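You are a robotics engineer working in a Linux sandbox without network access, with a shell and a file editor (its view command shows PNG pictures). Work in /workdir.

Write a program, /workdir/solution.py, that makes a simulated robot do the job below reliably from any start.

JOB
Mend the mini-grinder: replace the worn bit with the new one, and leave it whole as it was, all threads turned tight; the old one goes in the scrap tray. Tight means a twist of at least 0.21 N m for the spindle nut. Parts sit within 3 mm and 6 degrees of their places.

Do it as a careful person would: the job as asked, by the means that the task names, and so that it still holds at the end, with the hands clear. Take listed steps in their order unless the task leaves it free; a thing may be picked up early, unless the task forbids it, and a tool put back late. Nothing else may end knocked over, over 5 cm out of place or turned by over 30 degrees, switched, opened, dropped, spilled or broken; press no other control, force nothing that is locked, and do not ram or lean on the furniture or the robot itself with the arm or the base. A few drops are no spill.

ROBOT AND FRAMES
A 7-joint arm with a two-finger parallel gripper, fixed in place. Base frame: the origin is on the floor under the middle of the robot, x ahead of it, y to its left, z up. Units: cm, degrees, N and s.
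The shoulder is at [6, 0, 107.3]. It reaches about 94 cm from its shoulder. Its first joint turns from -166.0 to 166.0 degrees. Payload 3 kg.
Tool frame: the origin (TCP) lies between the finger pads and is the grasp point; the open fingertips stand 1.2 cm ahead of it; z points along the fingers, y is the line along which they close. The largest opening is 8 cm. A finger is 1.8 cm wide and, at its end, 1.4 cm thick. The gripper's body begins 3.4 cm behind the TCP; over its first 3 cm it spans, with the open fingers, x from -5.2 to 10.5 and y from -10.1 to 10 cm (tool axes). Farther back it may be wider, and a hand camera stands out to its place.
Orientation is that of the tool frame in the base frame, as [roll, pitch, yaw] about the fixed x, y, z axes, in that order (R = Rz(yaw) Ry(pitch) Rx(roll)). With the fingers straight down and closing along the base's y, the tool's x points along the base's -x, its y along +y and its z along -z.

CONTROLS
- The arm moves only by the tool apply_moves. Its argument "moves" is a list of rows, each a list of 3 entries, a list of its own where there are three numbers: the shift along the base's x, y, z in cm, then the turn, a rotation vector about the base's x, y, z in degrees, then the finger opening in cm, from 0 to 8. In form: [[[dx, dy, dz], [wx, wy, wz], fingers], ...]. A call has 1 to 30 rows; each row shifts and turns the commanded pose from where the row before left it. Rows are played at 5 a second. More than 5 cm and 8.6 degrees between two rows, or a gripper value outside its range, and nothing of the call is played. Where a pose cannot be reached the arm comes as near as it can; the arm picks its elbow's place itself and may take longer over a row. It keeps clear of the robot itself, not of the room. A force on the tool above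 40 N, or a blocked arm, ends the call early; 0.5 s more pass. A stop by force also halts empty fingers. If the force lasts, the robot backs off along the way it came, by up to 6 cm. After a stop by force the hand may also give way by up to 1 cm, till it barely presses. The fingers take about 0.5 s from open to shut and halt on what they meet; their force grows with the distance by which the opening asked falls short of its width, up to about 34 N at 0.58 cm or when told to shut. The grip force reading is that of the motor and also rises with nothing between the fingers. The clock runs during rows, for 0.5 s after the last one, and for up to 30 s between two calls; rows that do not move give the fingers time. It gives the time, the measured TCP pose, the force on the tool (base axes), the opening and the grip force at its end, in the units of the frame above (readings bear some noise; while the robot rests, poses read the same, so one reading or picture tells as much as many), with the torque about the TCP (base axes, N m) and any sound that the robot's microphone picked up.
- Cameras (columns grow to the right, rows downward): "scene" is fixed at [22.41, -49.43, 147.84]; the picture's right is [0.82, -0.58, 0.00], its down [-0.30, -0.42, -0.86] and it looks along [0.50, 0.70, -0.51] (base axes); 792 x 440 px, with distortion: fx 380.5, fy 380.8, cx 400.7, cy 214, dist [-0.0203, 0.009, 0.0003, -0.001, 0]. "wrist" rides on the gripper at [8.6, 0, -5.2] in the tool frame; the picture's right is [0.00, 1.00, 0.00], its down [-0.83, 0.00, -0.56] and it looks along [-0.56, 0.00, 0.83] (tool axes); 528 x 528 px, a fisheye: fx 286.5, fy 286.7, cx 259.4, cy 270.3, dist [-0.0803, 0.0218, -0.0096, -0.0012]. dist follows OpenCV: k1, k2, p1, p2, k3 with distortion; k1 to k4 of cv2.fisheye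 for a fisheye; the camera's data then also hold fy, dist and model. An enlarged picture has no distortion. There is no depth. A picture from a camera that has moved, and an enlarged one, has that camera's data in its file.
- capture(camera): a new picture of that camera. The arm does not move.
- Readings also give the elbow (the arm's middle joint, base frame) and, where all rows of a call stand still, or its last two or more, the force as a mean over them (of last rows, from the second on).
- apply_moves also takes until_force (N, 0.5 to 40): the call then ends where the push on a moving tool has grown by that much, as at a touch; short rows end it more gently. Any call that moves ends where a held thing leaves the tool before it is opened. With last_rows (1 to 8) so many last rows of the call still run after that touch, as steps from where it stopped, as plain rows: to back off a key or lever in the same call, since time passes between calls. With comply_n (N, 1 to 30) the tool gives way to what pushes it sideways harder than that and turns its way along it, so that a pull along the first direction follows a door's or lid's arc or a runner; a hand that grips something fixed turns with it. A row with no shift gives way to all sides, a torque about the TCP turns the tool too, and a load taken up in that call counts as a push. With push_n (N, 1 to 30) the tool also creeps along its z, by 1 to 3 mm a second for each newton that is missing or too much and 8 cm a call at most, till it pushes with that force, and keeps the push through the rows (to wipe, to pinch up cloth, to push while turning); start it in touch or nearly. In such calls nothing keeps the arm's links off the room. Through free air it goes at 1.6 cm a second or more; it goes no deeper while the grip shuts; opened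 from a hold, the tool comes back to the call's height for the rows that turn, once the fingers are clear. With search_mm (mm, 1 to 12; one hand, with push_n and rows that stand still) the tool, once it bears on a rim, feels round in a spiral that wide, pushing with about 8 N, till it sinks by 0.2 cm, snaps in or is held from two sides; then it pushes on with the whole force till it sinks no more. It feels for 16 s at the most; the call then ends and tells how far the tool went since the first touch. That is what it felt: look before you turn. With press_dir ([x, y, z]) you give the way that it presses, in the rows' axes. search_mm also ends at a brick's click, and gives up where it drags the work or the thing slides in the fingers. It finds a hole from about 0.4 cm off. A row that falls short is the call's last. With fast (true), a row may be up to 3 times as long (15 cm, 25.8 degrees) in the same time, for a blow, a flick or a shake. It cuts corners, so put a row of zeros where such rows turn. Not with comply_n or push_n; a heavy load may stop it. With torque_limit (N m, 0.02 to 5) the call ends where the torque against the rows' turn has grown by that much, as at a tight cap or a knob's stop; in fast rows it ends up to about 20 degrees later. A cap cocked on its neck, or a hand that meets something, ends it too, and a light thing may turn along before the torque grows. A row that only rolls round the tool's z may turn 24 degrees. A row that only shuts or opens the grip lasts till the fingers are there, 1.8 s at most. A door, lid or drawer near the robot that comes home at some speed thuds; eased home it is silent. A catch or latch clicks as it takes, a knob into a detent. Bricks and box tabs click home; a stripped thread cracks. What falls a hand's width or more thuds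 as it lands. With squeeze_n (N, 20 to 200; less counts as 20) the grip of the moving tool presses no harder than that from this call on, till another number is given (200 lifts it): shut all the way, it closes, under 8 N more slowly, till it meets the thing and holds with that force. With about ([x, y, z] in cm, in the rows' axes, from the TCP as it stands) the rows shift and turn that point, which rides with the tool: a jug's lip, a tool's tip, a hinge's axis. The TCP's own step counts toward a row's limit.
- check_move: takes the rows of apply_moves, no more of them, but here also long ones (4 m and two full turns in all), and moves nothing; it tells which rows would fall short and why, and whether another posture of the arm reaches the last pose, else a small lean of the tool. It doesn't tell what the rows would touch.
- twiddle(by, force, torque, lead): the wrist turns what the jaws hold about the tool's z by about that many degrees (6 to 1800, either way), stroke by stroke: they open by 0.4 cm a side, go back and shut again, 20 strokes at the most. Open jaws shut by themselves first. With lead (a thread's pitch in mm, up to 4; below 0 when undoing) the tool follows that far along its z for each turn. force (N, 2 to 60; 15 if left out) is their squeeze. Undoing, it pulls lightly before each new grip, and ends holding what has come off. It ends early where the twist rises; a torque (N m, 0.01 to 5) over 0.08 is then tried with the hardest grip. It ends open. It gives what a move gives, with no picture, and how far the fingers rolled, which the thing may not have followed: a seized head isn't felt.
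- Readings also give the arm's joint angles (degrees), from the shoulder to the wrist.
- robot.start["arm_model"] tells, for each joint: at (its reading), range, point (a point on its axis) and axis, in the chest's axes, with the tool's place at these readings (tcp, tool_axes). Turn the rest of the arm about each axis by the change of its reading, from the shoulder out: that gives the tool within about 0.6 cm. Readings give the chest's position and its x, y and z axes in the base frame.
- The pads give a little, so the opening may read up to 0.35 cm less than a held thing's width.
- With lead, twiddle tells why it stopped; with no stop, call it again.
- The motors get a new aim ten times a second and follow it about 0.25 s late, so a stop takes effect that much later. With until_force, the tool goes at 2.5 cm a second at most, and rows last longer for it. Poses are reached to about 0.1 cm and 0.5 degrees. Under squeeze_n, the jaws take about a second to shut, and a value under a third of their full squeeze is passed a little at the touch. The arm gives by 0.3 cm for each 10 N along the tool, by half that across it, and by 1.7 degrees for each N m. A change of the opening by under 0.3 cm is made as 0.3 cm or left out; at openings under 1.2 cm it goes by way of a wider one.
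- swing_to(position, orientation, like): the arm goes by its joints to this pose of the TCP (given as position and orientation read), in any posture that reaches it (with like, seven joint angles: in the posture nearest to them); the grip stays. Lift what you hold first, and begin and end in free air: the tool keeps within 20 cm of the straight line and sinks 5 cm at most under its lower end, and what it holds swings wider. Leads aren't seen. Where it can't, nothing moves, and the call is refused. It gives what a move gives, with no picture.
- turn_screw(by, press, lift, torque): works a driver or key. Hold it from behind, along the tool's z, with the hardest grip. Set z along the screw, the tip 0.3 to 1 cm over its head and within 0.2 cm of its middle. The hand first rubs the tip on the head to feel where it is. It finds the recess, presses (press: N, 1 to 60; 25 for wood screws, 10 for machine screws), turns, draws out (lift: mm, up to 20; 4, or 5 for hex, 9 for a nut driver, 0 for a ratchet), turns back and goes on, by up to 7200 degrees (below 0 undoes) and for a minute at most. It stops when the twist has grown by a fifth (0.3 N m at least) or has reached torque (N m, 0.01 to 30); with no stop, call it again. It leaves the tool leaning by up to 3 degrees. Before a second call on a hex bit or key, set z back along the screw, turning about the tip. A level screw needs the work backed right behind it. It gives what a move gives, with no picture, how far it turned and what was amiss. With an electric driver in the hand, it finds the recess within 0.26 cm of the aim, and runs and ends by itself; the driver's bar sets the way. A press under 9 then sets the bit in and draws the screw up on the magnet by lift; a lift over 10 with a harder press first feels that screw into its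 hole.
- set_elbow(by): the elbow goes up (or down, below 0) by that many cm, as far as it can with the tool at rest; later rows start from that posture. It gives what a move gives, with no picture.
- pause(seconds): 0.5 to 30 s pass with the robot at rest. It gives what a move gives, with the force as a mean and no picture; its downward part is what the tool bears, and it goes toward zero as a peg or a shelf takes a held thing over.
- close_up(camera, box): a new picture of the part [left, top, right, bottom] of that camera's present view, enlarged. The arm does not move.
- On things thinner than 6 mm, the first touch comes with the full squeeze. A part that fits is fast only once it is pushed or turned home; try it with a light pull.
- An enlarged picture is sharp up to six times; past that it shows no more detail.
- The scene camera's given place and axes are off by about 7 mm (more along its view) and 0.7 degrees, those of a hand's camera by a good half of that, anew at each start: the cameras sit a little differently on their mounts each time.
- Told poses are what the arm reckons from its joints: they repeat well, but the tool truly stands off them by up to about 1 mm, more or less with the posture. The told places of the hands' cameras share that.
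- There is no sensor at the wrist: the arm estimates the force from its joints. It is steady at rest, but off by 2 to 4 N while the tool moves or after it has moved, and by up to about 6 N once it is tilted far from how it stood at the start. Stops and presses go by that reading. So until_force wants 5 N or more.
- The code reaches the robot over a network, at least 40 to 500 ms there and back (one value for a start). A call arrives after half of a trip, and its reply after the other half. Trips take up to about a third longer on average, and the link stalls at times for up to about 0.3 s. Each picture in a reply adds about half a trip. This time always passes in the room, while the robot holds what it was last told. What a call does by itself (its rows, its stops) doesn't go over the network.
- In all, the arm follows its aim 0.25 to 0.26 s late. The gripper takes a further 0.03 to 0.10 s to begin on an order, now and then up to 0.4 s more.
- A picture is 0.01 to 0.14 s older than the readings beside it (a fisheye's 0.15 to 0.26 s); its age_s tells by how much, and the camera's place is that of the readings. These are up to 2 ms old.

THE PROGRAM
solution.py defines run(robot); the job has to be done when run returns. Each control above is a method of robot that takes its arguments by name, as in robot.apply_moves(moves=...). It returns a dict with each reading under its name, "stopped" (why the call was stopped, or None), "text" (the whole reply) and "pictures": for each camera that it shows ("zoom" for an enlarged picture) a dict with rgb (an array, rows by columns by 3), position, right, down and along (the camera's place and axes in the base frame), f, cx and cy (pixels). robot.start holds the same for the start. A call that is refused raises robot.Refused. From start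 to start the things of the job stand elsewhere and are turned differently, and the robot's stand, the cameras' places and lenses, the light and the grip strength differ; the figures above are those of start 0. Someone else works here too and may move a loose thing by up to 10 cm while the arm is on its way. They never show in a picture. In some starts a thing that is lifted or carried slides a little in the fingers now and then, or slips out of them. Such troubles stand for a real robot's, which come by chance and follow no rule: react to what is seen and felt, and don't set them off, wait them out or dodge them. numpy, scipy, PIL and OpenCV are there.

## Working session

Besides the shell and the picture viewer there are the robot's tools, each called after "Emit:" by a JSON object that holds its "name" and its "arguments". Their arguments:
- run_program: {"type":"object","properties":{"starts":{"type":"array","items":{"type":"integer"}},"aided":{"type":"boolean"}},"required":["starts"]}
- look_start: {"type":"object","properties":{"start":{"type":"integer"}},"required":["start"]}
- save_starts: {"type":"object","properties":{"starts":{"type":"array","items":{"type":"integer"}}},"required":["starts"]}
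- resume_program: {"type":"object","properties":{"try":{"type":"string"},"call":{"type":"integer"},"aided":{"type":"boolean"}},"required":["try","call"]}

Start 0 reads:
clock: 0.0
position: [9.19, 53.68, 107.01]
orientation: [180.0, 0.0, 180.0]
contact_force: [0.0, 0.0, 0.0]
ft_torque: [0.0, 0.0, 0.0]
width: 8.0
gripper_force: 0.1
joint angles: [84.0, -1.6, 2.6, 120.6, 0.0, 61.0, 86.5]
elbow: [6.4, 7.31, 139.12]
chest position: [0.02, 0.02, 107.31]
chest axes: [[1.0, 0.0, 0.0], [0.0, 1.0, 0.0], [0.0, 0.0, 1.0]]
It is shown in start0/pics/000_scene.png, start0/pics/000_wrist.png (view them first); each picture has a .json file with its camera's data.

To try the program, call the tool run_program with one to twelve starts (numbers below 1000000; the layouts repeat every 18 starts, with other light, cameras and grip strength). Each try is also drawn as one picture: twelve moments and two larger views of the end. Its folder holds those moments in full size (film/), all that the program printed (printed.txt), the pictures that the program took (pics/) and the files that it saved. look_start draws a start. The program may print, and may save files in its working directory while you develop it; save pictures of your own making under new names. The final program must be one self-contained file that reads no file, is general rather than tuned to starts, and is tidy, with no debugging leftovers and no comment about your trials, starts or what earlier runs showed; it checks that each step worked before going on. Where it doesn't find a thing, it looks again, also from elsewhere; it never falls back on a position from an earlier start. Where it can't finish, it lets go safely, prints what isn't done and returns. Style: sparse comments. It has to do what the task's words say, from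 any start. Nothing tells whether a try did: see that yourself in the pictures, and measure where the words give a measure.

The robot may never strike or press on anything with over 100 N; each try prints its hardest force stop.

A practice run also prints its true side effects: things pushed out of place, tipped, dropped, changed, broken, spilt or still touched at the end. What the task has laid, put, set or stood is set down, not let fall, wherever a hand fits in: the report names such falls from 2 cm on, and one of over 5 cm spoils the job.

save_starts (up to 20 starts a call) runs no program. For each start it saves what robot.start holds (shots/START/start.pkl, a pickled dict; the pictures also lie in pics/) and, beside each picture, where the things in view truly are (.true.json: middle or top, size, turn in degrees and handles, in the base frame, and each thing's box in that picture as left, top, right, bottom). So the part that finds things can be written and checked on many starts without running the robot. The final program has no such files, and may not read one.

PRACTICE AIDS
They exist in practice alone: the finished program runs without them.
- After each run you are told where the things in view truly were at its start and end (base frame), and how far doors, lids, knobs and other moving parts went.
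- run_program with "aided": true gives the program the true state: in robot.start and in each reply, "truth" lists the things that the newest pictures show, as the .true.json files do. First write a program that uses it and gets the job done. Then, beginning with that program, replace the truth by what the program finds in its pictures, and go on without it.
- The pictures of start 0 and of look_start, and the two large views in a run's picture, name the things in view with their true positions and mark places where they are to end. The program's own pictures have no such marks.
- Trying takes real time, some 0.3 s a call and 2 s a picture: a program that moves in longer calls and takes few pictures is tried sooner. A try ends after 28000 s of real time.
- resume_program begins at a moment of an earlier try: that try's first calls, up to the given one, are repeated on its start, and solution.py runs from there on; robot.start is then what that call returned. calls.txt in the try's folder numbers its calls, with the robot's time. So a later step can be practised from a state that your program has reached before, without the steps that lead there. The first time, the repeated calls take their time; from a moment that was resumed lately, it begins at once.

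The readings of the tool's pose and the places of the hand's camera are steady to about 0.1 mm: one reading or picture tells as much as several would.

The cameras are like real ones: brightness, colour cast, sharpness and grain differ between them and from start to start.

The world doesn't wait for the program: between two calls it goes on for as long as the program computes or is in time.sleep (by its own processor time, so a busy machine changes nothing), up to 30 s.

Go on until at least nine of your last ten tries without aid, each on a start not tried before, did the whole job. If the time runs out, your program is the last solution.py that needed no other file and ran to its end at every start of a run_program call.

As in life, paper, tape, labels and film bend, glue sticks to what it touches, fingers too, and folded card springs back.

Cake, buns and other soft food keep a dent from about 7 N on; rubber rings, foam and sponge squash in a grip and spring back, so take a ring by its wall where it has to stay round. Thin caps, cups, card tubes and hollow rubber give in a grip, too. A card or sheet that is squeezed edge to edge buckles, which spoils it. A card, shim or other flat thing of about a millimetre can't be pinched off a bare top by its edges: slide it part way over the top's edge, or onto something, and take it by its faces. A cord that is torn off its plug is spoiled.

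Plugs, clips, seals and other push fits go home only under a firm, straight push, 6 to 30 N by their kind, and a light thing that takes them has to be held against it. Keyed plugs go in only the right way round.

```bash
cd /workdir; ls -laR . | head -50; cat start0/pics/*.json; nproc; free -g; python3 -V; pip list 2>/dev/null
```

```text
.:
total 16
drwxr-xr-x  4 agent agent 4096 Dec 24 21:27 .
drwxr-xr-x 22 root  root  4096 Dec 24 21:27 ..
drwxr-xr-x  2 agent agent 4096 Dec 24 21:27 pics
drwxr-xr-x  3 agent agent 4096 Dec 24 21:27 start0

./pics:
total 8
drwxr-xr-x 2 agent agent 4096 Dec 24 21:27 .
drwxr-xr-x 4 agent agent 4096 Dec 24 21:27 ..

./start0:
total 12
drwxr-xr-x 3 agent agent 4096 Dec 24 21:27 .
drwxr-xr-x 4 agent agent 4096 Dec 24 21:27 ..
drwxr-xr-x 2 agent agent 4096 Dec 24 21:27 pics

./start0/pics:
total 892
drwxr-xr-x 2 agent agent   4096 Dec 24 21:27 .
drwxr-xr-x 3 agent agent   4096 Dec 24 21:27 ..
-rw-r--r-- 1 agent agent    274 Jan  1  1970 000_scene.json
-rw-r--r-- 1 agent agent 490605 Jan  1  1970 000_scene.png
-rw-r--r-- 1 agent agent    269 Jan  1  1970 000_wrist.json
-rw-r--r-- 1 agent agent 404675 Jan  1  1970 000_wrist.png
{"position": [22.41, -49.43, 147.84], "right": [0.8158, -0.5784, 0.0], "down": [-0.2973, -0.4194, -0.8578], "along": [0.4961, 0.6997, -0.5141], "f": 380.5, "cx": 400.7, "cy": 214.0, "fy": 380.8, "dist": [-0.0203, 0.009, 0.0003, -0.001, 0], "model": "radial", "age_s": 0.068}{"position": [0.52, 53.65, 112.24], "right": [-0.0011, 1.0, 0.0002], "down": [0.8271, 0.0008, 0.5621], "along": [0.5621, 0.0009, -0.8271], "f": 286.5, "cx": 259.4, "cy": 270.3, "fy": 286.7, "dist": [-0.0803, 0.0218, -0.0096, -0.0012], "model": "fisheye", "age_s": 0.25}2
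               total        used        free      shared  buff/cache   available
Mem:               3           0           3           0           0           3
Swap:              0           0           0
Python 3.13.15
```

View /workdir/start0/pics/000_scene.png

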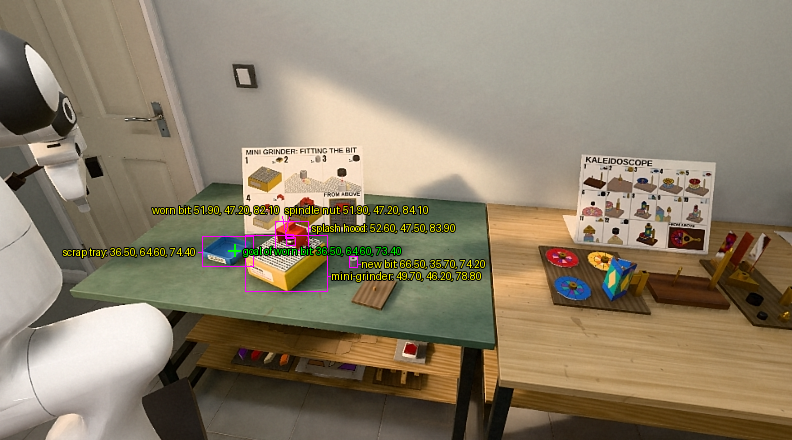

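View /workdir/start0/pics/000_wrist.png

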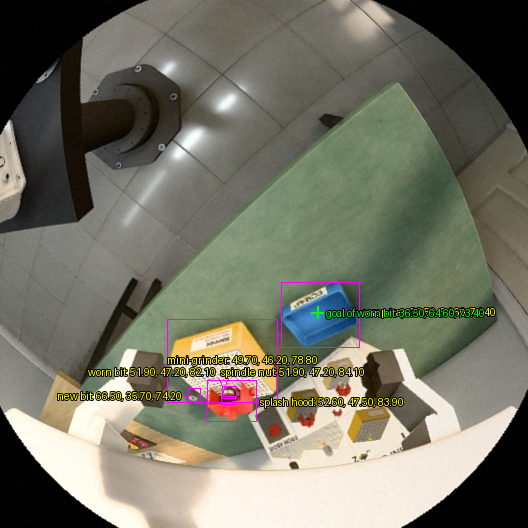

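Emit:
{"name": "save_starts", "arguments": {"starts": [0,1,2,3,4,5,6,7,8,9,10,11,12,13,14,15,16,17]}}

```text
shots/0: start.pkl, pics/000_scene.true.json, pics/000_wrist.true.json
shots/1: start.pkl, pics/000_scene.true.json, pics/000_wrist.true.json
shots/2: start.pkl, pics/000_scene.true.json, pics/000_wrist.true.json
shots/3: start.pkl, pics/000_scene.true.json, pics/000_wrist.true.json
shots/4: start.pkl, pics/000_scene.true.json, pics/000_wrist.true.json
shots/5: start.pkl, pics/000_scene.true.json, pics/000_wrist.true.json
shots/6: start.pkl, pics/000_scene.true.json, pics/000_wrist.true.json
shots/7: start.pkl, pics/000_scene.true.json, pics/000_wrist.true.json
shots/8: start.pkl, pics/000_scene.true.json, pics/000_wrist.true.json
shots/9: start.pkl, pics/000_scene.true.json, pics/000_wrist.true.json
shots/10: start.pkl, pics/000_scene.true.json, pics/000_wrist.true.json
shots/11: start.pkl, pics/000_scene.true.json, pics/000_wrist.true.json
shots/12: start.pkl, pics/000_scene.true.json, pics/000_wrist.true.json
shots/13: start.pkl, pics/000_scene.true.json, pics/000_wrist.true.json
shots/14: start.pkl, pics/000_scene.true.json, pics/000_wrist.true.json
shots/15: start.pkl, pics/000_scene.true.json, pics/000_wrist.true.json
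shots/16: start.pkl, pics/000_scene.true.json, pics/000_wrist.true.json
shots/17: start.pkl, pics/000_scene.true.json, pics/000_wrist.true.json
```

```bash
cd /workdir; ls -R shots/0; cat shots/0/pics/*.true.json; python3 -c "
import pickle
s=pickle.load(open('shots/0/start.pkl','rb'))
for k,v in s.items():
    if k=='pictures':
        for c,p in v.items():
            print(c,{a:(b if a!='rgb' else b.shape) for a,b in p.items()})
    else: print(k,':',v)
import cv2,scipy,numpy,PIL
print(cv2.__version__,scipy.__version__,numpy.__version__)
"
```

```text
shots/0:
pics
start.pkl

shots/0/pics:
000_scene.json
000_scene.png
000_scene.true.json
000_wrist.json
000_wrist.png
000_wrist.true.json
{"time_s": 0.0, "things": [{"name": "mini-grinder", "centre": [49.7, 46.2, 78.8], "size": [16.4, 17.8, 11.5], "yaw": -66.0, "tilt": 0, "foot_top_z": [73.0, 84.5], "box": [245, 235, 327, 291]}, {"name": "new bit", "centre": [66.5, 35.7, 74.2], "size": [2.5, 2.5, 2.5], "yaw": 137.0, "tilt": 0, "foot_top_z": [73.0, 75.5], "box": [349, 256, 357, 267]}, {"name": "splash hood", "centre": [52.6, 47.5, 83.9], "size": [10.1, 5.1, 6.7], "yaw": -66.0, "tilt": 0, "foot_top_z": [80.6, 87.3], "box": [275, 221, 308, 250]}, {"name": "spindle nut", "centre": [51.9, 47.2, 84.1], "size": [2.8, 2.8, 1.4], "yaw": -66.0, "tilt": 0, "foot_top_z": [83.4, 84.8], "box": [285, 234, 293, 238]}, {"name": "worn bit", "centre": [51.9, 47.2, 82.1], "size": [2.5, 2.5, 2.5], "yaw": -66.0, "tilt": 0, "foot_top_z": [80.9, 83.4], "box": [286, 237, 295, 245]}, {"name": "mini scrap", "top": [36.5, 64.6, 73.4], "size": [11.4, 9.4], "yaw": -57.0}, {"name": "scrap tray", "centre": [36.5, 64.6, 74.4], "size": [12.0, 10.0, 2.8], "yaw": -57.0, "tilt": 0, "foot_top_z": [73.0, 75.8], "box": [202, 236, 253, 266]}]}{"time_s": 0.0, "things":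 [{"name": "mini-grinder", "centre": [49.7, 46.2, 78.8], "size": [16.4, 17.8, 11.5], "yaw": -66.0, "tilt": 0, "foot_top_z": [73.0, 84.5], "box": [167, 319, 277, 402]}, {"name": "new bit", "centre": [66.5, 35.7, 74.2], "size": [2.5, 2.5, 2.5], "yaw": 137.0, "tilt": 0, "foot_top_z": [73.0, 75.5], "box": [188, 388, 200, 401]}, {"name": "splash hood", "centre": [52.6, 47.5, 83.9], "size": [10.1, 5.1, 6.7], "yaw": -66.0, "tilt": 0, "foot_top_z": [80.6, 87.3], "box": [207, 380, 256, 421]}, {"name": "spindle nut", "centre": [51.9, 47.2, 84.1], "size": [2.8, 2.8, 1.4], "yaw": -66.0, "tilt": 0, "foot_top_z": [83.4, 84.8], "box": [221, 396, 235, 404]}, {"name": "worn bit", "centre": [51.9, 47.2, 82.1], "size": [2.5, 2.5, 2.5], "yaw": -66.0, "tilt": 0, "foot_top_z": [80.9, 83.4], "box": [222, 386, 236, 398]}, {"name": "mini scrap", "top": [36.5, 64.6, 73.4], "size": [11.4, 9.4], "yaw": -57.0}, {"name": "scrap tray", "centre": [36.5, 64.6, 74.4], "size": [12.0, 10.0, 2.8], "yaw": -57.0, "tilt": 0, "foot_top_z": [73.0, 75.8], "box": [281, 282, 359, 347]}]}stopped : None
text : clock: 0.0
position: [9.19, 53.68, 107.01]
orientation: [180.0, 0.0, 180.0]
contact_force: [0.0, 0.0, 0.0]
ft_torque: [0.0, 0.0, 0.0]
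width: 8.0
gripper_force: 0.1
joint angles: [84.0, -1.6, 2.6, 120.6, 0.0, 61.0, 86.5]
elbow: [6.4, 7.31, 139.12]
chest position: [0.02, 0.02, 107.31]
chest axes: [[1.0, 0.0, 0.0], [0.0, 1.0, 0.0], [0.0, 0.0, 1.0]]
clock : 0.0
position : [9.19, 53.68, 107.01]
orientation : [180.0, 0.0, 180.0]
contact_force : [0.0, 0.0, 0.0]
ft_torque : [0.0, 0.0, 0.0]
width : 8.0
gripper_force : 0.1
joint angles : [84.0, -1.6, 2.6, 120.6, 0.0, 61.0, 86.5]
elbow : [6.4, 7.31, 139.12]
chest position : [0.02, 0.02, 107.31]
chest axes : [[1.0, 0.0, 0.0], [0.0, 1.0, 0.0], [0.0, 0.0, 1.0]]
scene {'position': array([ 22.41, -49.43, 147.84]), 'right': array([ 0.8158, -0.5784,  0.    ]), 'down': array([-0.2973, -0.4194, -0.8578]), 'along': array([ 0.4961,  0.6997, -0.5141]), 'f': 380.5, 'cx': 400.7, 'cy': 214.0, 'fy': 380.8, 'dist': array([-0.0203,  0.009 ,  0.0003, -0.001 ,  0.    ]), 'model': 'radial', 'age_s': 0.068, 'rgb': (440, 792, 3)}
wrist {'position': array([  0.52,  53.65, 112.24]), 'right': array([-1.1e-03,  1.0e+00,  2.0e-04]), 'down': array([8.271e-01, 8.000e-04, 5.621e-01]), 'along': array([ 0.5621,  0.0009, -0.8271]), 'f': 286.5, 'cx': 259.4, 'cy': 270.3, 'fy': 286.7, 'dist': array([-0.0803,  0.0218, -0.0096, -0.0012]), 'model': 'fisheye', 'age_s': 0.25, 'rgb': (528, 528, 3)}
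arm_model : {'at': [84.0, -1.61, 2.58, 120.61, 0.05, 60.96, 86.52], 'range': [[-164.0, 164.0], [-99.0, 99.0], [-164.0, 164.0], [6.0, 174.0], [-164.0, 164.0], [-33.0, 179.0], [-209.0, 119.0]], 'point': [[6.0, 0.0, 0.0], [6.0, 0.0, 0.0], [5.91, -0.88, 31.59], [6.4, 7.35, 31.82], [8.66, 44.87, 20.41], [8.66, 44.87, 20.41], [9.19, 53.66, 9.72]], 'axis': [[0.0, 0.0, 1.0], [-0.9945, 0.1046, 0.0], [-0.0029, -0.0279, 0.9996], [-0.9982, 0.0597, -0.0013], [0.0528, 0.873, -0.4849], [-0.9982, 0.0601, -0.0005], [0.0005, 0.0006, -1.0]], 'slides': [False, False, False, False, False, False, False], 'tcp': [9.2, 53.66, -0.28], 'tool_axes': [[-1.0, -0.0006, -0.0005], [-0.0006, 1.0, 0.0006], [0.0005, 0.0006, -1.0]]}
4.12.0 1.16.1 2.3.5
```

```bash
cd /workdir; python3 -c "
import pickle,json,numpy as np
from PIL import Image
for i in range(18):
    s=pickle.load(open(f'shots/{i}/start.pkl','rb'))
    print(i,s['position'],s['orientation'],s['joint angles'],s['chest position'],'cam',s['pictures']['scene']['position'],s['pictures']['scene']['rgb'].shape,s['pictures']['wrist']['rgb'].shape,s['pictures']['wrist']['model'],s['pictures']['wrist']['f'])
    for t in json.load(open(f'shots/{i}/pics/000_scene.true.json'))['things']:
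        if 'centre' in t: print('    ',t['name'],t['centre'],t['size'],t['yaw'],t['foot_top_z'])
for k in range(3):
    im=Image.new('RGB',(792*2,440*3))
    for j in range(6):
        im.paste(Image.open(f'shots/{k*6+j}/pics/000_scene.png'),((j%2)*792,(j//2)*440))
    im.save(f'pics/sc{k}.png')
"
```

```text
0 [9.19, 53.68, 107.01] [180.0, 0.0, 180.0] [84.0, -1.6, 2.6, 120.6, 0.0, 61.0, 86.5] [0.02, 0.02, 107.31] cam [ 22.41 -49.43 147.84] (440, 792, 3) (528, 528, 3) fisheye 286.5
     mini-grinder [49.7, 46.2, 78.8] [16.4, 17.8, 11.5] -66.0 [73.0, 84.5]
     new bit [66.5, 35.7, 74.2] [2.5, 2.5, 2.5] 137.0 [73.0, 75.5]
     splash hood [52.6, 47.5, 83.9] [10.1, 5.1, 6.7] -66.0 [80.6, 87.3]
     spindle nut [51.9, 47.2, 84.1] [2.8, 2.8, 1.4] -66.0 [83.4, 84.8]
     worn bit [51.9, 47.2, 82.1] [2.5, 2.5, 2.5] -66.0 [80.9, 83.4]
     scrap tray [36.5, 64.6, 74.4] [12.0, 10.0, 2.8] -57.0 [73.0, 75.8]
1 [43.29, 1.73, 108.5] [-180.0, 0.0, -180.0] [2.1, -31.8, 0.5, 147.6, 0.3, 64.2, 2.4] [0.01, 0.01, 107.28] cam [  5.23  49.58 147.6 ] (440, 792, 3) (528, 528, 3) fisheye 286.5
     mini-grinder [44.2, 28.3, 78.8] [16.4, 17.8, 11.5] -41.0 [73.0, 84.5]
     new bit [64.9, 20.4, 74.2] [2.5, 2.5, 2.5] 173.0 [73.0, 75.5]
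     splash hood [46.3, 30.7, 83.9] [10.1, 5.1, 6.7] -41.0 [80.6, 87.3]
     spindle nut [45.8, 30.1, 84.1] [2.8, 2.8, 1.4] -41.0 [83.4, 84.8]
     worn bit [45.8, 30.1, 82.1] [2.5, 2.5, 2.5] -41.0 [80.9, 83.4]
2 [46.97, 11.96, 105.26] [-180.0, 0.1, 179.9] [16.1, -19.7, 0.1, 142.6, 0.1, 57.0, 16.3] [-0.0, 0.0, 107.29] cam [ 22.47  50.1  147.6 ] (440, 792, 3) (528, 528, 3) fisheye 286.5
     mini-grinder [42.5, 34.6, 78.8] [16.4, 17.8, 11.5] -52.0 [73.0, 84.5]
     new bit [54.9, 15.7, 74.2] [2.5, 2.5, 2.5] 61.0 [73.0, 75.5]
     splash hood [45.0, 36.5, 83.9] [10.1, 5.1, 6.7] -52.0 [80.6, 87.3]
     spindle nut [44.4, 36.1, 84.1] [2.8, 2.8, 1.4] -52.0 [83.4, 84.8]
     worn bit [44.4, 36.1, 82.1] [2.5, 2.5, 2.5] -52.0 [80.9, 83.4]
     spares board [69.9, 17.3, 74.0] [9.0, 12.0, 2.0] -47.0 [73.0, 75.0]
3 [41.29, -5.43, 102.96] [-180.0, 0.0, -180.0] [-8.1, -31.4, -0.6, 155.8, -0.4, 55.5, -8.5] [0.01, -0.01, 107.31] cam [  5.66  50.08 131.79] (440, 792, 3) (528, 528, 3) fisheye 286.5
     mini-grinder [60.1, 40.8, 78.8] [16.4, 17.8, 11.5] -48.0 [73.0, 84.5]
     new bit [67.5, 18.8, 75.2] [2.5, 2.5, 2.5] 128.0 [74.0, 76.5]
     splash hood [62.4, 42.9, 83.9] [10.1, 5.1, 6.7] -48.0 [80.6, 87.3]
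     spindle nut [61.9, 42.4, 84.1] [2.8, 2.8, 1.4] -48.0 [83.4, 84.8]
     worn bit [61.9, 42.4, 82.1] [2.5, 2.5, 2.5] -48.0 [80.9, 83.4]
4 [42.1, 24.1, 106.18] [-180.0, 0.0, -180.0] [31.9, -19.0, 1.8, 140.4, 0.7, 58.6, 33.2] [0.0, 0.0, 107.29] cam [ 39.9   64.83 147.47] (440, 792, 3) (528, 528, 3) fisheye 286.5
     mini-grinder [58.7, 45.6, 78.8] [16.4, 17.8, 11.5] -82.0 [73.0, 84.5]
     new bit [68.7, 29.0, 74.2] [2.5, 2.5, 2.5] 148.0 [72.7, 75.7]
     splash hood [61.8, 46.0, 83.9] [10.1, 5.1, 6.7] -82.0 [80.6, 87.3]
     spindle nut [61.1, 45.9, 84.1] [2.8, 2.8, 1.4] -82.0 [83.4, 84.8]
     worn bit [61.1, 45.9, 82.1] [2.5, 2.5, 2.5] -82.0 [80.9, 83.4]
5 [40.65, 36.96, 106.83] [180.0, 0.0, -180.0] [45.8, -6.8, 1.0, 126.8, 0.2, 59.9, 46.7] [-0.01, -0.0, 107.3] cam [  5.57 -49.84 147.7 ] (440, 792, 3) (528, 528, 3) fisheye 286.5
     mini-grinder [66.9, 40.7, 78.8] [16.4, 17.8, 11.5] -57.0 [73.0, 84.5]
     new bit [69.2, 22.3, 74.2] [2.5, 2.5, 2.5] 74.0 [73.0, 75.5]
     splash hood [69.6, 42.4, 83.9] [10.1, 5.1, 6.7] -57.0 [80.6, 87.3]
     spindle nut [68.9, 42.0, 84.1] [2.8, 2.8, 1.4] -57.0 [83.4, 84.8]
     worn bit [68.9, 42.0, 82.1] [2.5, 2.5, 2.5] -57.0 [80.9, 83.4]
     scrap tray [45.9, 62.1, 74.4] [12.0, 10.0, 2.8] -44.0 [73.0, 75.8]
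6 [18.41, 50.62, 102.79] [180.0, 0.0, 180.0] [75.5, -1.7, 0.7, 127.3, 0.0, 54.4, 76.2] [0.01, 0.01, 107.29] cam [ 22.61 -64.64 147.86] (440, 792, 3) (528, 528, 3) fisheye 286.5
     mini-grinder [52.4, 23.5, 78.8] [16.4, 17.8, 11.5] -19.0 [73.0, 84.5]
     new bit [62.6, 11.1, 74.2] [2.5, 2.5, 2.5] 96.0 [72.4, 76.0]
     splash hood [53.4, 26.5, 83.9] [10.1, 5.1, 6.7] -19.0 [80.6, 87.3]
     spindle nut [53.1, 25.8, 84.1] [2.8, 2.8, 1.4] -19.0 [83.4, 84.8]
     worn bit [53.1, 25.8, 82.1] [2.5, 2.5, 2.5] -19.0 [80.9, 83.4]
     scrap tray [33.5, 41.5, 74.4] [12.0, 10.0, 2.8] -47.0 [73.0, 75.8]
7 [15.87, 34.28, 102.56] [-180.0, 0.0, 180.0] [72.7, -31.1, 1.3, 156.3, 0.8, 54.9, 73.3] [-0.0, -0.0, 107.3] cam [ 39.73 -64.5  147.68] (440, 792, 3) (528, 528, 3) fisheye 286.5
     mini-grinder [50.4, 47.0, 78.8] [16.4, 17.8, 11.5] -54.0 [73.0, 84.5]
     new bit [67.5, 37.7, 75.2] [2.5, 2.5, 2.5] 62.0 [74.0, 76.5]
     splash hood [52.9, 48.9, 83.9] [10.1, 5.1, 6.7] -54.0 [80.6, 87.3]
     spindle nut [52.3, 48.4, 84.1] [2.8, 2.8, 1.4] -54.0 [83.4, 84.8]
     worn bit [52.3, 48.4, 82.1] [2.5, 2.5, 2.5] -54.0 [80.9, 83.4]
8 [38.04, 11.45, 105.72] [179.9, 0.0, 180.0] [55.7, -44.1, -33.3, 154.5, -24.6, 66.5, 40.7] [-0.0, 0.01, 107.29] cam [  5.36  49.83 147.55] (440, 792, 3) (528, 528, 3) fisheye 286.5
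     mini-grinder [42.6, 38.2, 78.8] [16.4, 17.8, 11.5] -27.0 [73.0, 84.5]
     new bit [63.6, 36.6, 74.2] [2.5, 2.5, 2.5] 46.0 [73.0, 75.5]
     splash hood [44.0, 41.0, 83.9] [10.1, 5.1, 6.7] -27.0 [80.6, 87.3]
     spindle nut [43.7, 40.4, 84.1] [2.8, 2.8, 1.4] -27.0 [83.4, 84.8]
     worn bit [43.7, 40.4, 82.1] [2.5, 2.5, 2.5] -27.0 [80.9, 83.4]
     spares board [56.3, 20.1, 74.0] [9.0, 12.0, 2.0] -26.0 [73.0, 75.0]
9 [48.43, 6.63, 104.18] [180.0, 0.0, -180.0] [8.8, -18.4, 0.1, 143.0, 0.0, 55.4, 8.9] [-0.01, 0.0, 107.32] cam [ 22.54 -64.68 131.69] (440, 792, 3) (528, 528, 3) fisheye 286.5
     mini-grinder [59.1, 46.1, 78.8] [16.4, 17.8, 11.5] -39.0 [73.0, 84.5]
     new bit [75.4, 29.8, 75.2] [2.5, 2.5, 2.5] 31.0 [74.0, 76.5]
     splash hood [61.1, 48.5, 83.9] [10.1, 5.1, 6.7] -39.0 [80.6, 87.3]
     spindle nut [60.6, 48.0, 84.1] [2.8, 2.8, 1.4] -39.0 [83.4, 84.8]
     worn bit [60.6, 48.0, 82.1] [2.5, 2.5, 2.5] -39.0 [80.9, 83.4]
     spares board [72.7, 25.0, 74.0] [9.0, 12.0, 2.0] -11.0 [73.0, 75.0]
10 [36.12, 37.34, 103.32] [-180.0, 0.0, 180.0] [50.9, -9.0, 0.2, 134.7, 0.0, 54.3, 51.1] [0.02, 0.0, 107.3] cam [ 21.75 -49.33 131.86] (440, 792, 3) (528, 528, 3) fisheye 286.5
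     mini-grinder [51.8, 52.1, 78.8] [16.4, 17.8, 11.5] -12.0 [73.0, 84.5]
     new bit [69.4, 45.6, 74.2] [2.5, 2.5, 2.5] 46.0 [73.0, 75.5]
     splash hood [52.4, 55.2, 83.9] [10.1, 5.1, 6.7] -12.0 [80.6, 87.3]
     spindle nut [52.3, 54.5, 84.1] [2.8, 2.8, 1.4] -12.0 [83.4, 84.8]
     worn bit [52.3, 54.5, 82.1] [2.5, 2.5, 2.5] -12.0 [80.9, 83.4]
     spares board [64.0, 30.7, 74.0] [9.0, 12.0, 2.0] -62.0 [73.0, 75.0]
11 [43.07, 9.32, 108.6] [-180.0, 0.0, 179.9] [12.8, -30.0, 1.2, 146.1, 0.7, 63.9, 13.6] [-0.01, 0.0, 107.32] cam [ 22.3   49.74 147.55] (440, 792, 3) (528, 528, 3) fisheye 286.5
     mini-grinder [66.5, 45.7, 78.8] [16.4, 17.8, 11.5] -58.0 [73.0, 84.5]
     new bit [70.8, 20.4, 74.2] [2.5, 2.5, 2.5] -55.0 [72.7, 75.7]
     splash hood [69.2, 47.4, 83.9] [10.1, 5.1, 6.7] -58.0 [80.6, 87.3]
     spindle nut [68.6, 47.0, 84.1] [2.8, 2.8, 1.4] -58.0 [83.4, 84.8]
     worn bit [68.6, 47.0, 82.1] [2.5, 2.5, 2.5] -58.0 [80.9, 83.4]
12 [20.71, 36.43, 108.24] [-180.0, 0.0, 180.0] [67.0, -27.8, 0.9, 144.9, 0.5, 62.9, 67.6] [-0.02, 0.01, 107.31] cam [ 39.92  64.56 131.57] (440, 792, 3) (528, 528, 3) fisheye 286.5
     mini-grinder [56.1, 45.1, 78.8] [16.4, 17.8, 11.5] -51.0 [73.0, 84.5]
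     new bit [69.6, 35.4, 74.2] [2.5, 2.5, 2.5] 14.0 [73.0, 75.5]
     splash hood [58.5, 47.1, 83.9] [10.1, 5.1, 6.7] -51.0 [80.6, 87.3]
     spindle nut [58.0, 46.6, 84.1] [2.8, 2.8, 1.4] -51.0 [83.4, 84.8]
     worn bit [58.0, 46.6, 82.1] [2.5, 2.5, 2.5] -51.0 [80.9, 83.4]
     scrap tray [33.6, 53.0, 74.4] [12.0, 10.0, 2.8] -5.0 [73.0, 75.8]
13 [48.53, -0.72, 102.64] [180.0, 0.1, 179.9] [0.5, -18.0, -1.5, 145.0, -0.5, 52.9, -0.5] [0.0, -0.01, 107.29] cam [  5.65 -64.6  131.98] (440, 792, 3) (528, 528, 3) fisheye 286.5
     mini-grinder [56.3, 53.8, 78.8] [16.4, 17.8, 11.5] -8.0 [73.0, 84.5]
     new bit [67.7, 29.4, 74.2] [2.5, 2.5, 2.5] -122.0 [73.0, 75.5]
     splash hood [56.8, 57.0, 83.9] [10.1, 5.1, 6.7] -8.0 [80.6, 87.3]
     spindle nut [56.7, 56.2, 84.1] [2.8, 2.8, 1.4] -8.0 [83.4, 84.8]
     worn bit [56.7, 56.2, 82.1] [2.5, 2.5, 2.5] -8.0 [80.9, 83.4]
14 [50.96, 4.19, 103.49] [-180.0, 0.0, -180.0] [3.6, -13.9, 1.6, 139.7, 0.5, 54.2, 5.0] [-0.0, 0.0, 107.29] cam [  5.33 -49.54 131.68] (440, 792, 3) (528, 528, 3) fisheye 286.5
     mini-grinder [62.5, 36.9, 78.8] [16.4, 17.8, 11.5] -37.0 [73.0, 84.5]
     new bit [81.4, 37.5, 74.2] [2.5, 2.5, 2.5] -98.0 [73.0, 75.5]
     splash hood [64.4, 39.5, 83.9] [10.1, 5.1, 6.7] -37.0 [80.6, 87.3]
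     spindle nut [64.0, 38.9, 84.1] [2.8, 2.8, 1.4] -37.0 [83.4, 84.8]
     worn bit [64.0, 38.9, 82.1] [2.5, 2.5, 2.5] -37.0 [80.9, 83.4]
     spares board [75.6, 21.4, 74.0] [9.0, 12.0, 2.0] -51.0 [73.0, 75.0]
15 [20.98, 47.33, 107.15] [-180.0, 0.1, 180.0] [72.4, -8.6, 0.0, 128.5, 0.0, 60.1, 72.5] [0.01, -0.01, 107.28] cam [ 22.08 -49.26 147.93] (440, 792, 3) (528, 528, 3) fisheye 286.5
     mini-grinder [62.3, 36.9, 78.8] [16.4, 17.8, 11.5] -61.0 [73.0, 84.5]
     new bit [78.1, 31.8, 74.2] [2.5, 2.5, 2.5] 47.0 [73.0, 75.5]
     splash hood [65.0, 38.4, 83.9] [10.1, 5.1, 6.7] -61.0 [80.6, 87.3]
     spindle nut [64.4, 38.1, 84.1] [2.8, 2.8, 1.4] -61.0 [83.4, 84.8]
     worn bit [64.4, 38.1, 82.1] [2.5, 2.5, 2.5] -61.0 [80.9, 83.4]
16 [31.1, 46.41, 103.66] [-180.0, 0.0, 180.0] [60.3, -1.3, 1.3, 125.4, 0.0, 55.9, 61.6] [-0.01, 0.01, 107.29] cam [ 39.81  64.66 131.54] (440, 792, 3) (528, 528, 3) fisheye 286.5
     mini-grinder [57.8, 42.9, 78.8] [16.4, 17.8, 11.5] -85.0 [73.0, 84.5]
     new bit [72.3, 29.3, 74.6] [2.5, 2.5, 2.5] -66.0 [72.9, 76.4]
     splash hood [60.9, 43.2, 83.9] [10.1, 5.1, 6.7] -85.0 [80.6, 87.3]
     spindle nut [60.2, 43.1, 84.1] [2.8, 2.8, 1.4] -85.0 [83.4, 84.8]
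     worn bit [60.2, 43.1, 82.1] [2.5, 2.5, 2.5] -85.0 [80.9, 83.4]
     scrap tray [36.3, 59.2, 74.4] [12.0, 10.0, 2.8] -63.0 [73.0, 75.8]
17 [47.4, 10.3, 100.55] [-180.0, 0.0, -180.0] [13.3, -15.8, 0.7, 146.4, 0.3, 49.4, 13.8] [-0.01, 0.0, 107.29] cam [ 22.56  50.11 147.67] (440, 792, 3) (528, 528, 3) fisheye 286.5
     mini-grinder [63.0, 32.2, 78.8] [16.4, 17.8, 11.5] -9.0 [73.0, 84.5]
     new bit [75.7, 15.6, 74.2] [2.5, 2.5, 2.5] 76.0 [73.0, 75.5]
     splash hood [63.5, 35.3, 83.9] [10.1, 5.1, 6.7] -9.0 [80.6, 87.3]
     spindle nut [63.4, 34.6, 84.1] [2.8, 2.8, 1.4] -9.0 [83.4, 84.8]
     worn bit [63.4, 34.6, 82.1] [2.5, 2.5, 2.5] -9.0 [80.9, 83.4]
     scrap tray [38.4, 44.1, 74.4] [12.0, 10.0, 2.8] -56.0 [73.0, 75.8]
```

View /workdir/pics/sc0.png

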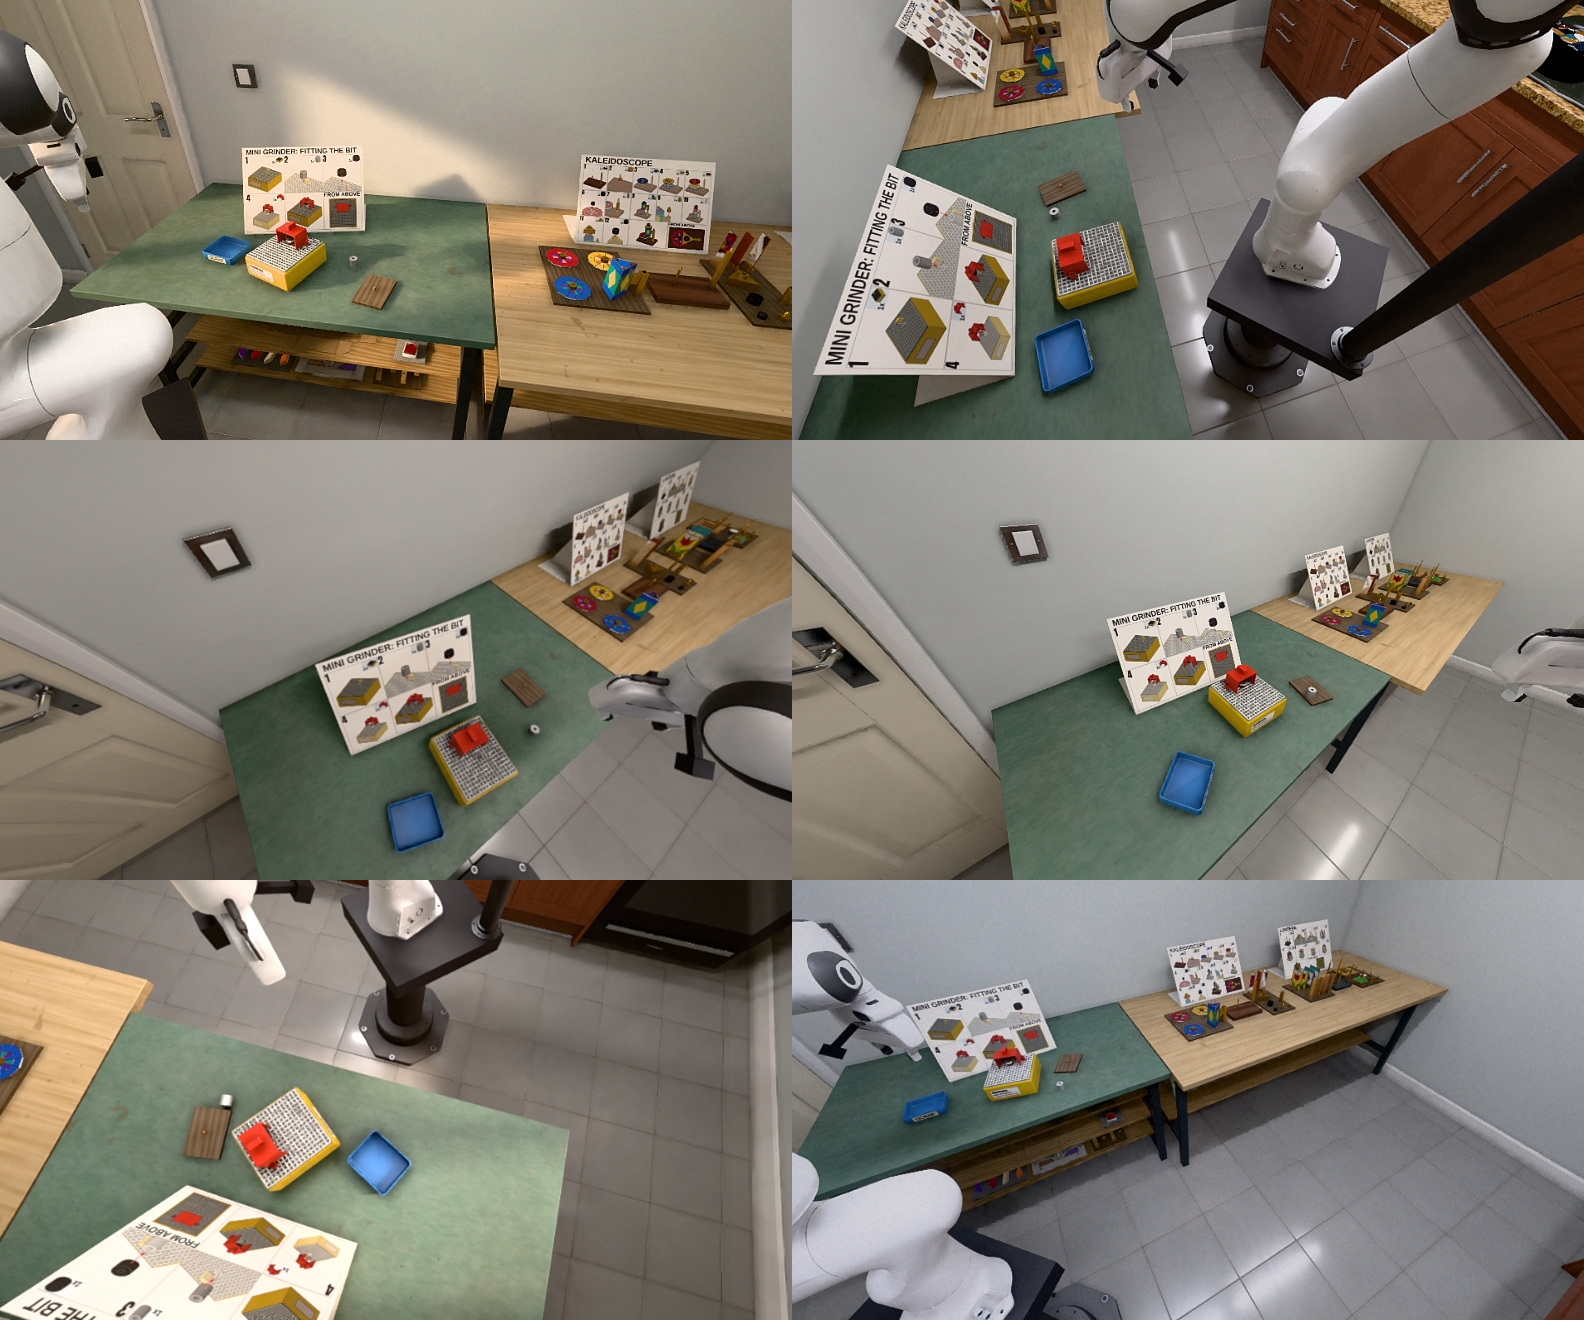

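View /workdir/pics/sc1.png

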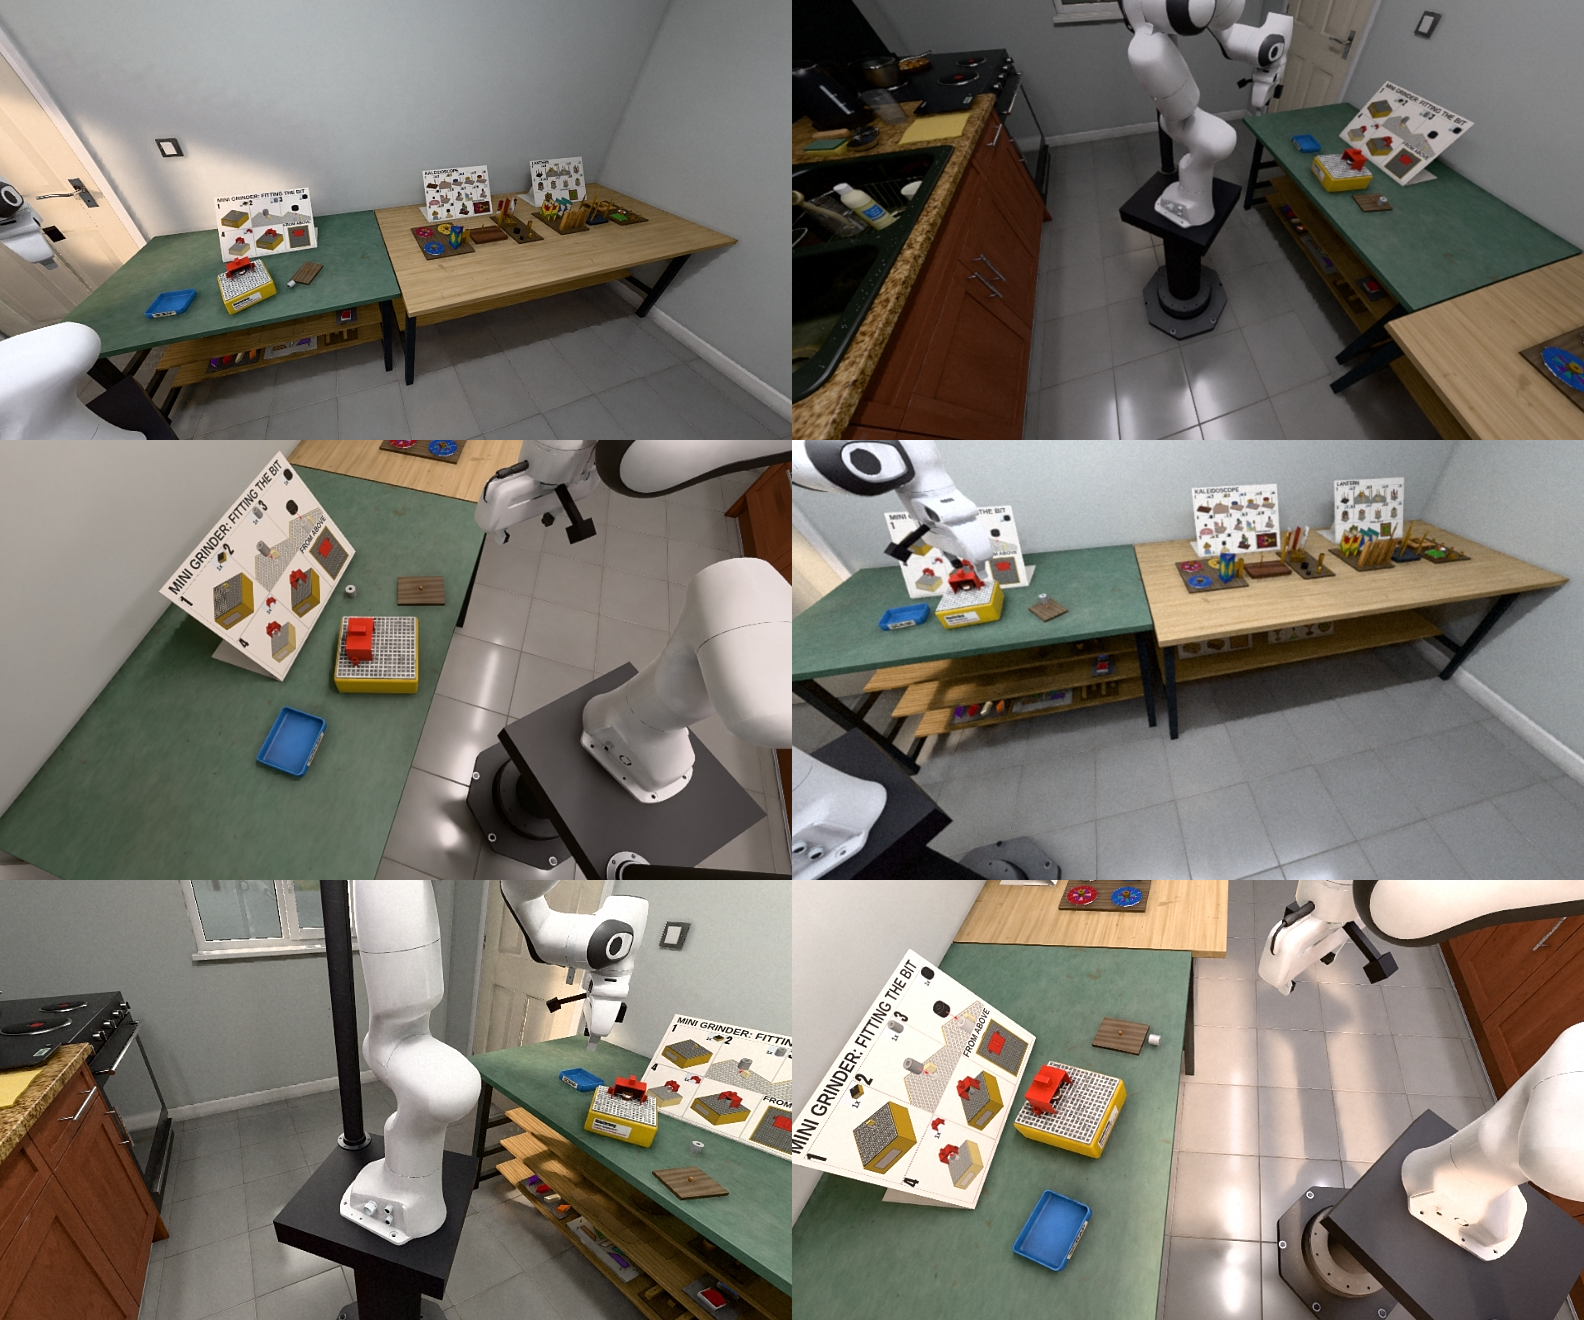

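View /workdir/pics/sc2.png

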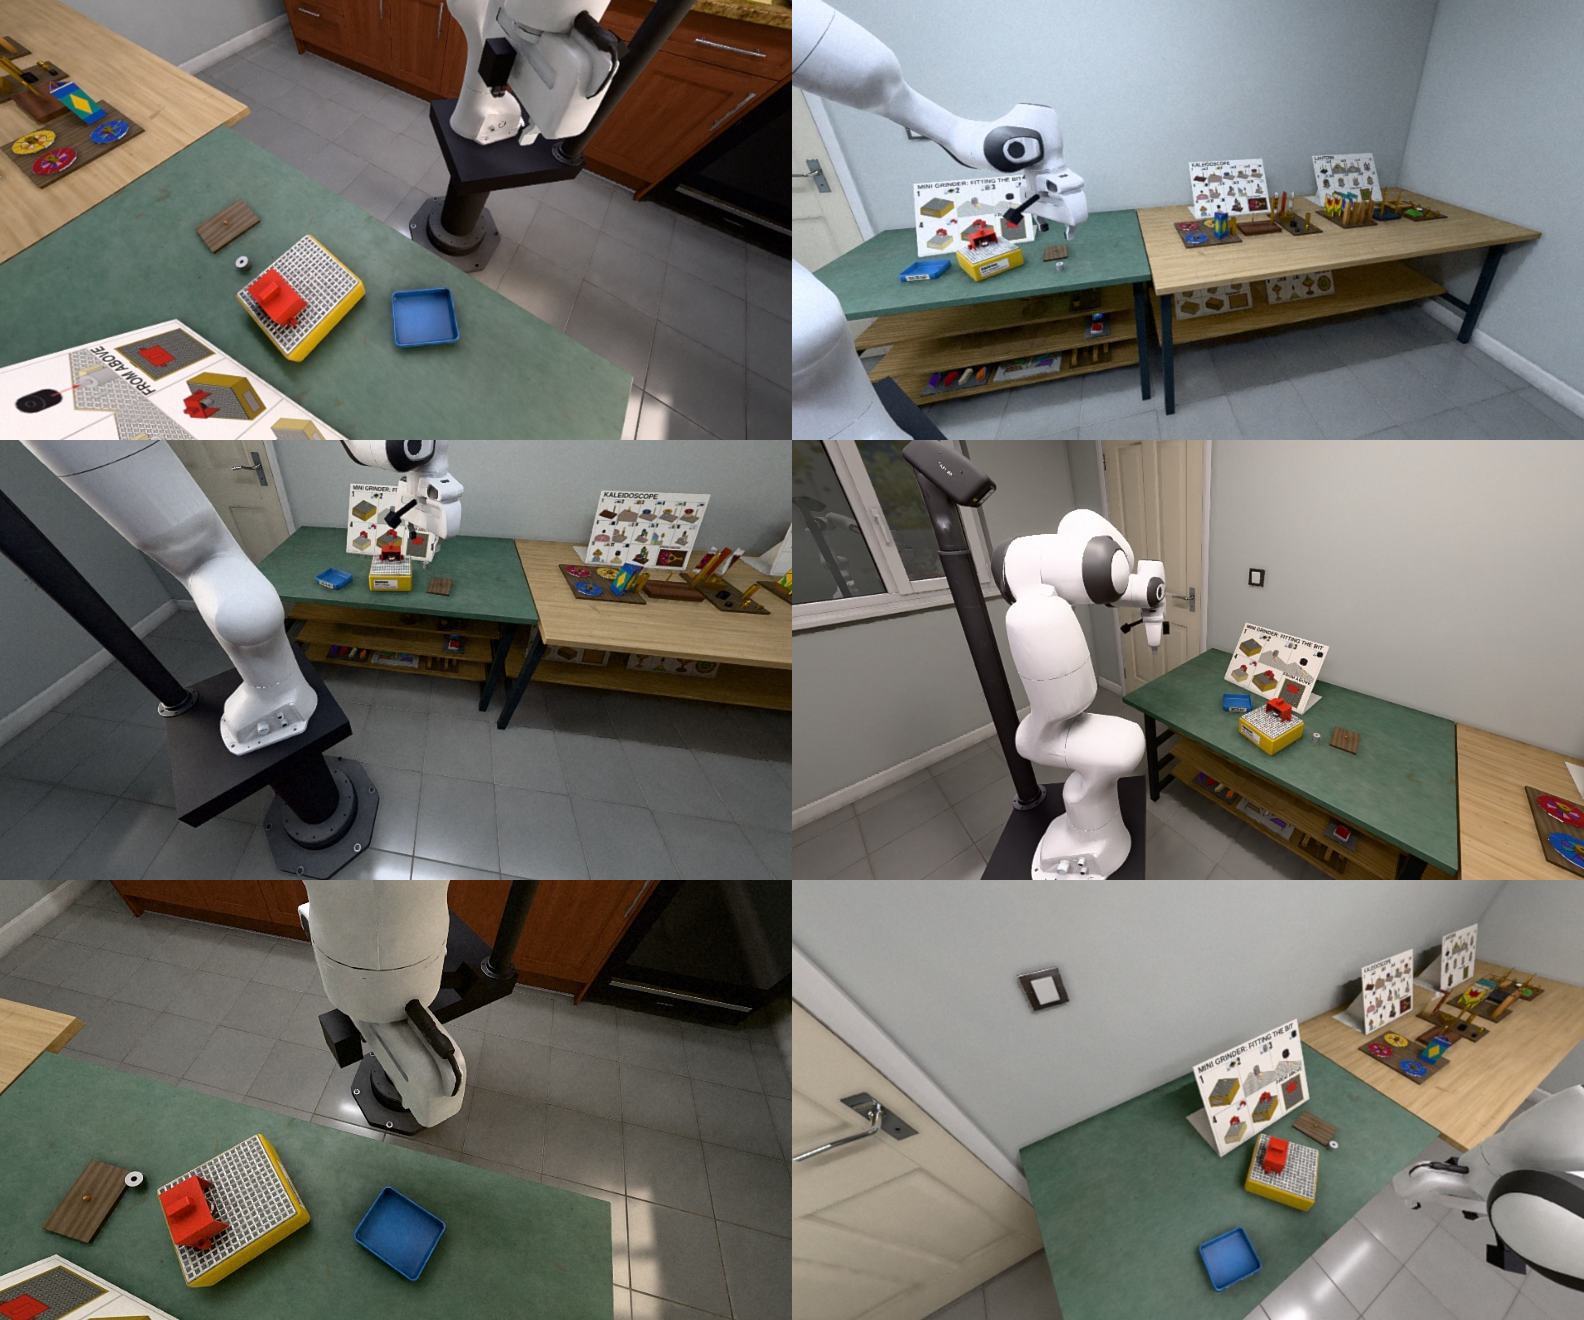

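```bash
mkdir -p /workdir/dev && cd /workdir/dev && cat > base.py <<'EOF'
import numpy as np, cv2, pickle
from scipy.spatial.transform import Rotation as Rot

def Rz(a):
    return Rot.from_euler('z', a, degrees=True).as_matrix()
def down(yaw):
    """Fingers down; tool x points along heading yaw."""
    c, s = np.cos(np.radians(yaw)), np.sin(np.radians(yaw))
    return np.array([[c, s, 0], [s, -c, 0], [0, 0, -1.]])
class Arm:
    def __init__(s, robot):
        s.r = robot; s.last = robot.start; s.grip = robot.start['width']; s.log=[]
    @property
    def p(s): return np.array(s.last['position'], float)
    @property
    def R(s): return Rot.from_euler('xyz', s.last['orientation'], degrees=True).as_matrix()
    def do(s, name, **k):
        o = getattr(s.r, name)(**k)
        if 'position' in o: s.last = o
        return o
    def rows(s, p, R, grip, step=4.0, turn=8.0):
        d = np.array(p, float) - s.p
        w = Rot.from_matrix(R @ s.R.T).as_rotvec(degrees=True)
        n = max(1, int(np.ceil(max(np.linalg.norm(d)/step, np.linalg.norm(w)/turn))))
        return [[list(map(float,d/n)), list(map(float,w/n)), float(grip)] for _ in range(n)]
    def go(s, p, R=None, grip=None, step=4.0, turn=8.0, **k):
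        if grip is not None: s.grip = grip
        if R is None: R = s.R
        rows = s.rows(p, R, s.grip, step, turn)
        while rows:
            o = s.do('apply_moves', moves=rows[:30], **k); rows = rows[30:]
            if o['stopped']: print('stopped', o['stopped']); break
        return o
    def hand(s, g, n=1, **k):
        s.grip = g
        return s.do('apply_moves', moves=[[[0,0,0],[0,0,0],g]]*n, **k)
def truth(o, name):
    for t in o.get('truth', []):
        if t['name']==name: return t
EOF
cat > e1.py <<'EOF'
def run(robot):
    a = Arm(robot)
    print(robot.start['truth'])
    g = truth(robot.start,'mini-grinder'); n = np.array(truth(robot.start,'spindle nut')['centre'])
    yaw = g['yaw']; G = Rz(yaw)
    o = robot.close_up(camera='scene', box=[230,135,380,245]); print(o.keys(), o['text'], {k:(v if k!='rgb' else v.shape) for k,v in o['pictures']['zoom'].items()})
    # camera on the front side (local -y)
    o = a.go(n + G@[0,-8,0] + [0,0,20], down(yaw-90)); print(o['text'], o['pictures'].keys())
    robot.close_up(camera='wrist', box=[130,260,390,500])
    R = Rot.from_rotvec(G@[35,0,0], degrees=True).as_matrix() @ down(yaw-90)
    o = a.go(n + G@[0,-5,0] + [0,0,18], R); print(o['text'])
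    robot.close_up(camera='wrist', box=[110,180,410,480])
    R = Rot.from_rotvec(G@[25,0,0], degrees=True).as_matrix() @ down(yaw-90)
    o = a.go(n + G@[0,-9,0] + [0,0,6], R); print(o['text'])
    robot.close_up(camera='wrist', box=[130,130,390,390])
    o = a.go(n + G@[0,-5,0] + [0,0,12], down(yaw-90)); print(o['text'])
    o = a.go(n + G@[0,0,0] + [0,0,9], down(yaw)); print(o['text'])
    robot.close_up(camera='wrist', box=[130,130,390,390])
    o = a.go(n + G@[0,0,0] + [0,0,9], down(yaw+80)); print(o['text'])
    robot.close_up(camera='wrist', box=[130,130,390,390])
EOF
cat base.py e1.py > ../solution.py
```

```text
(no output)
```

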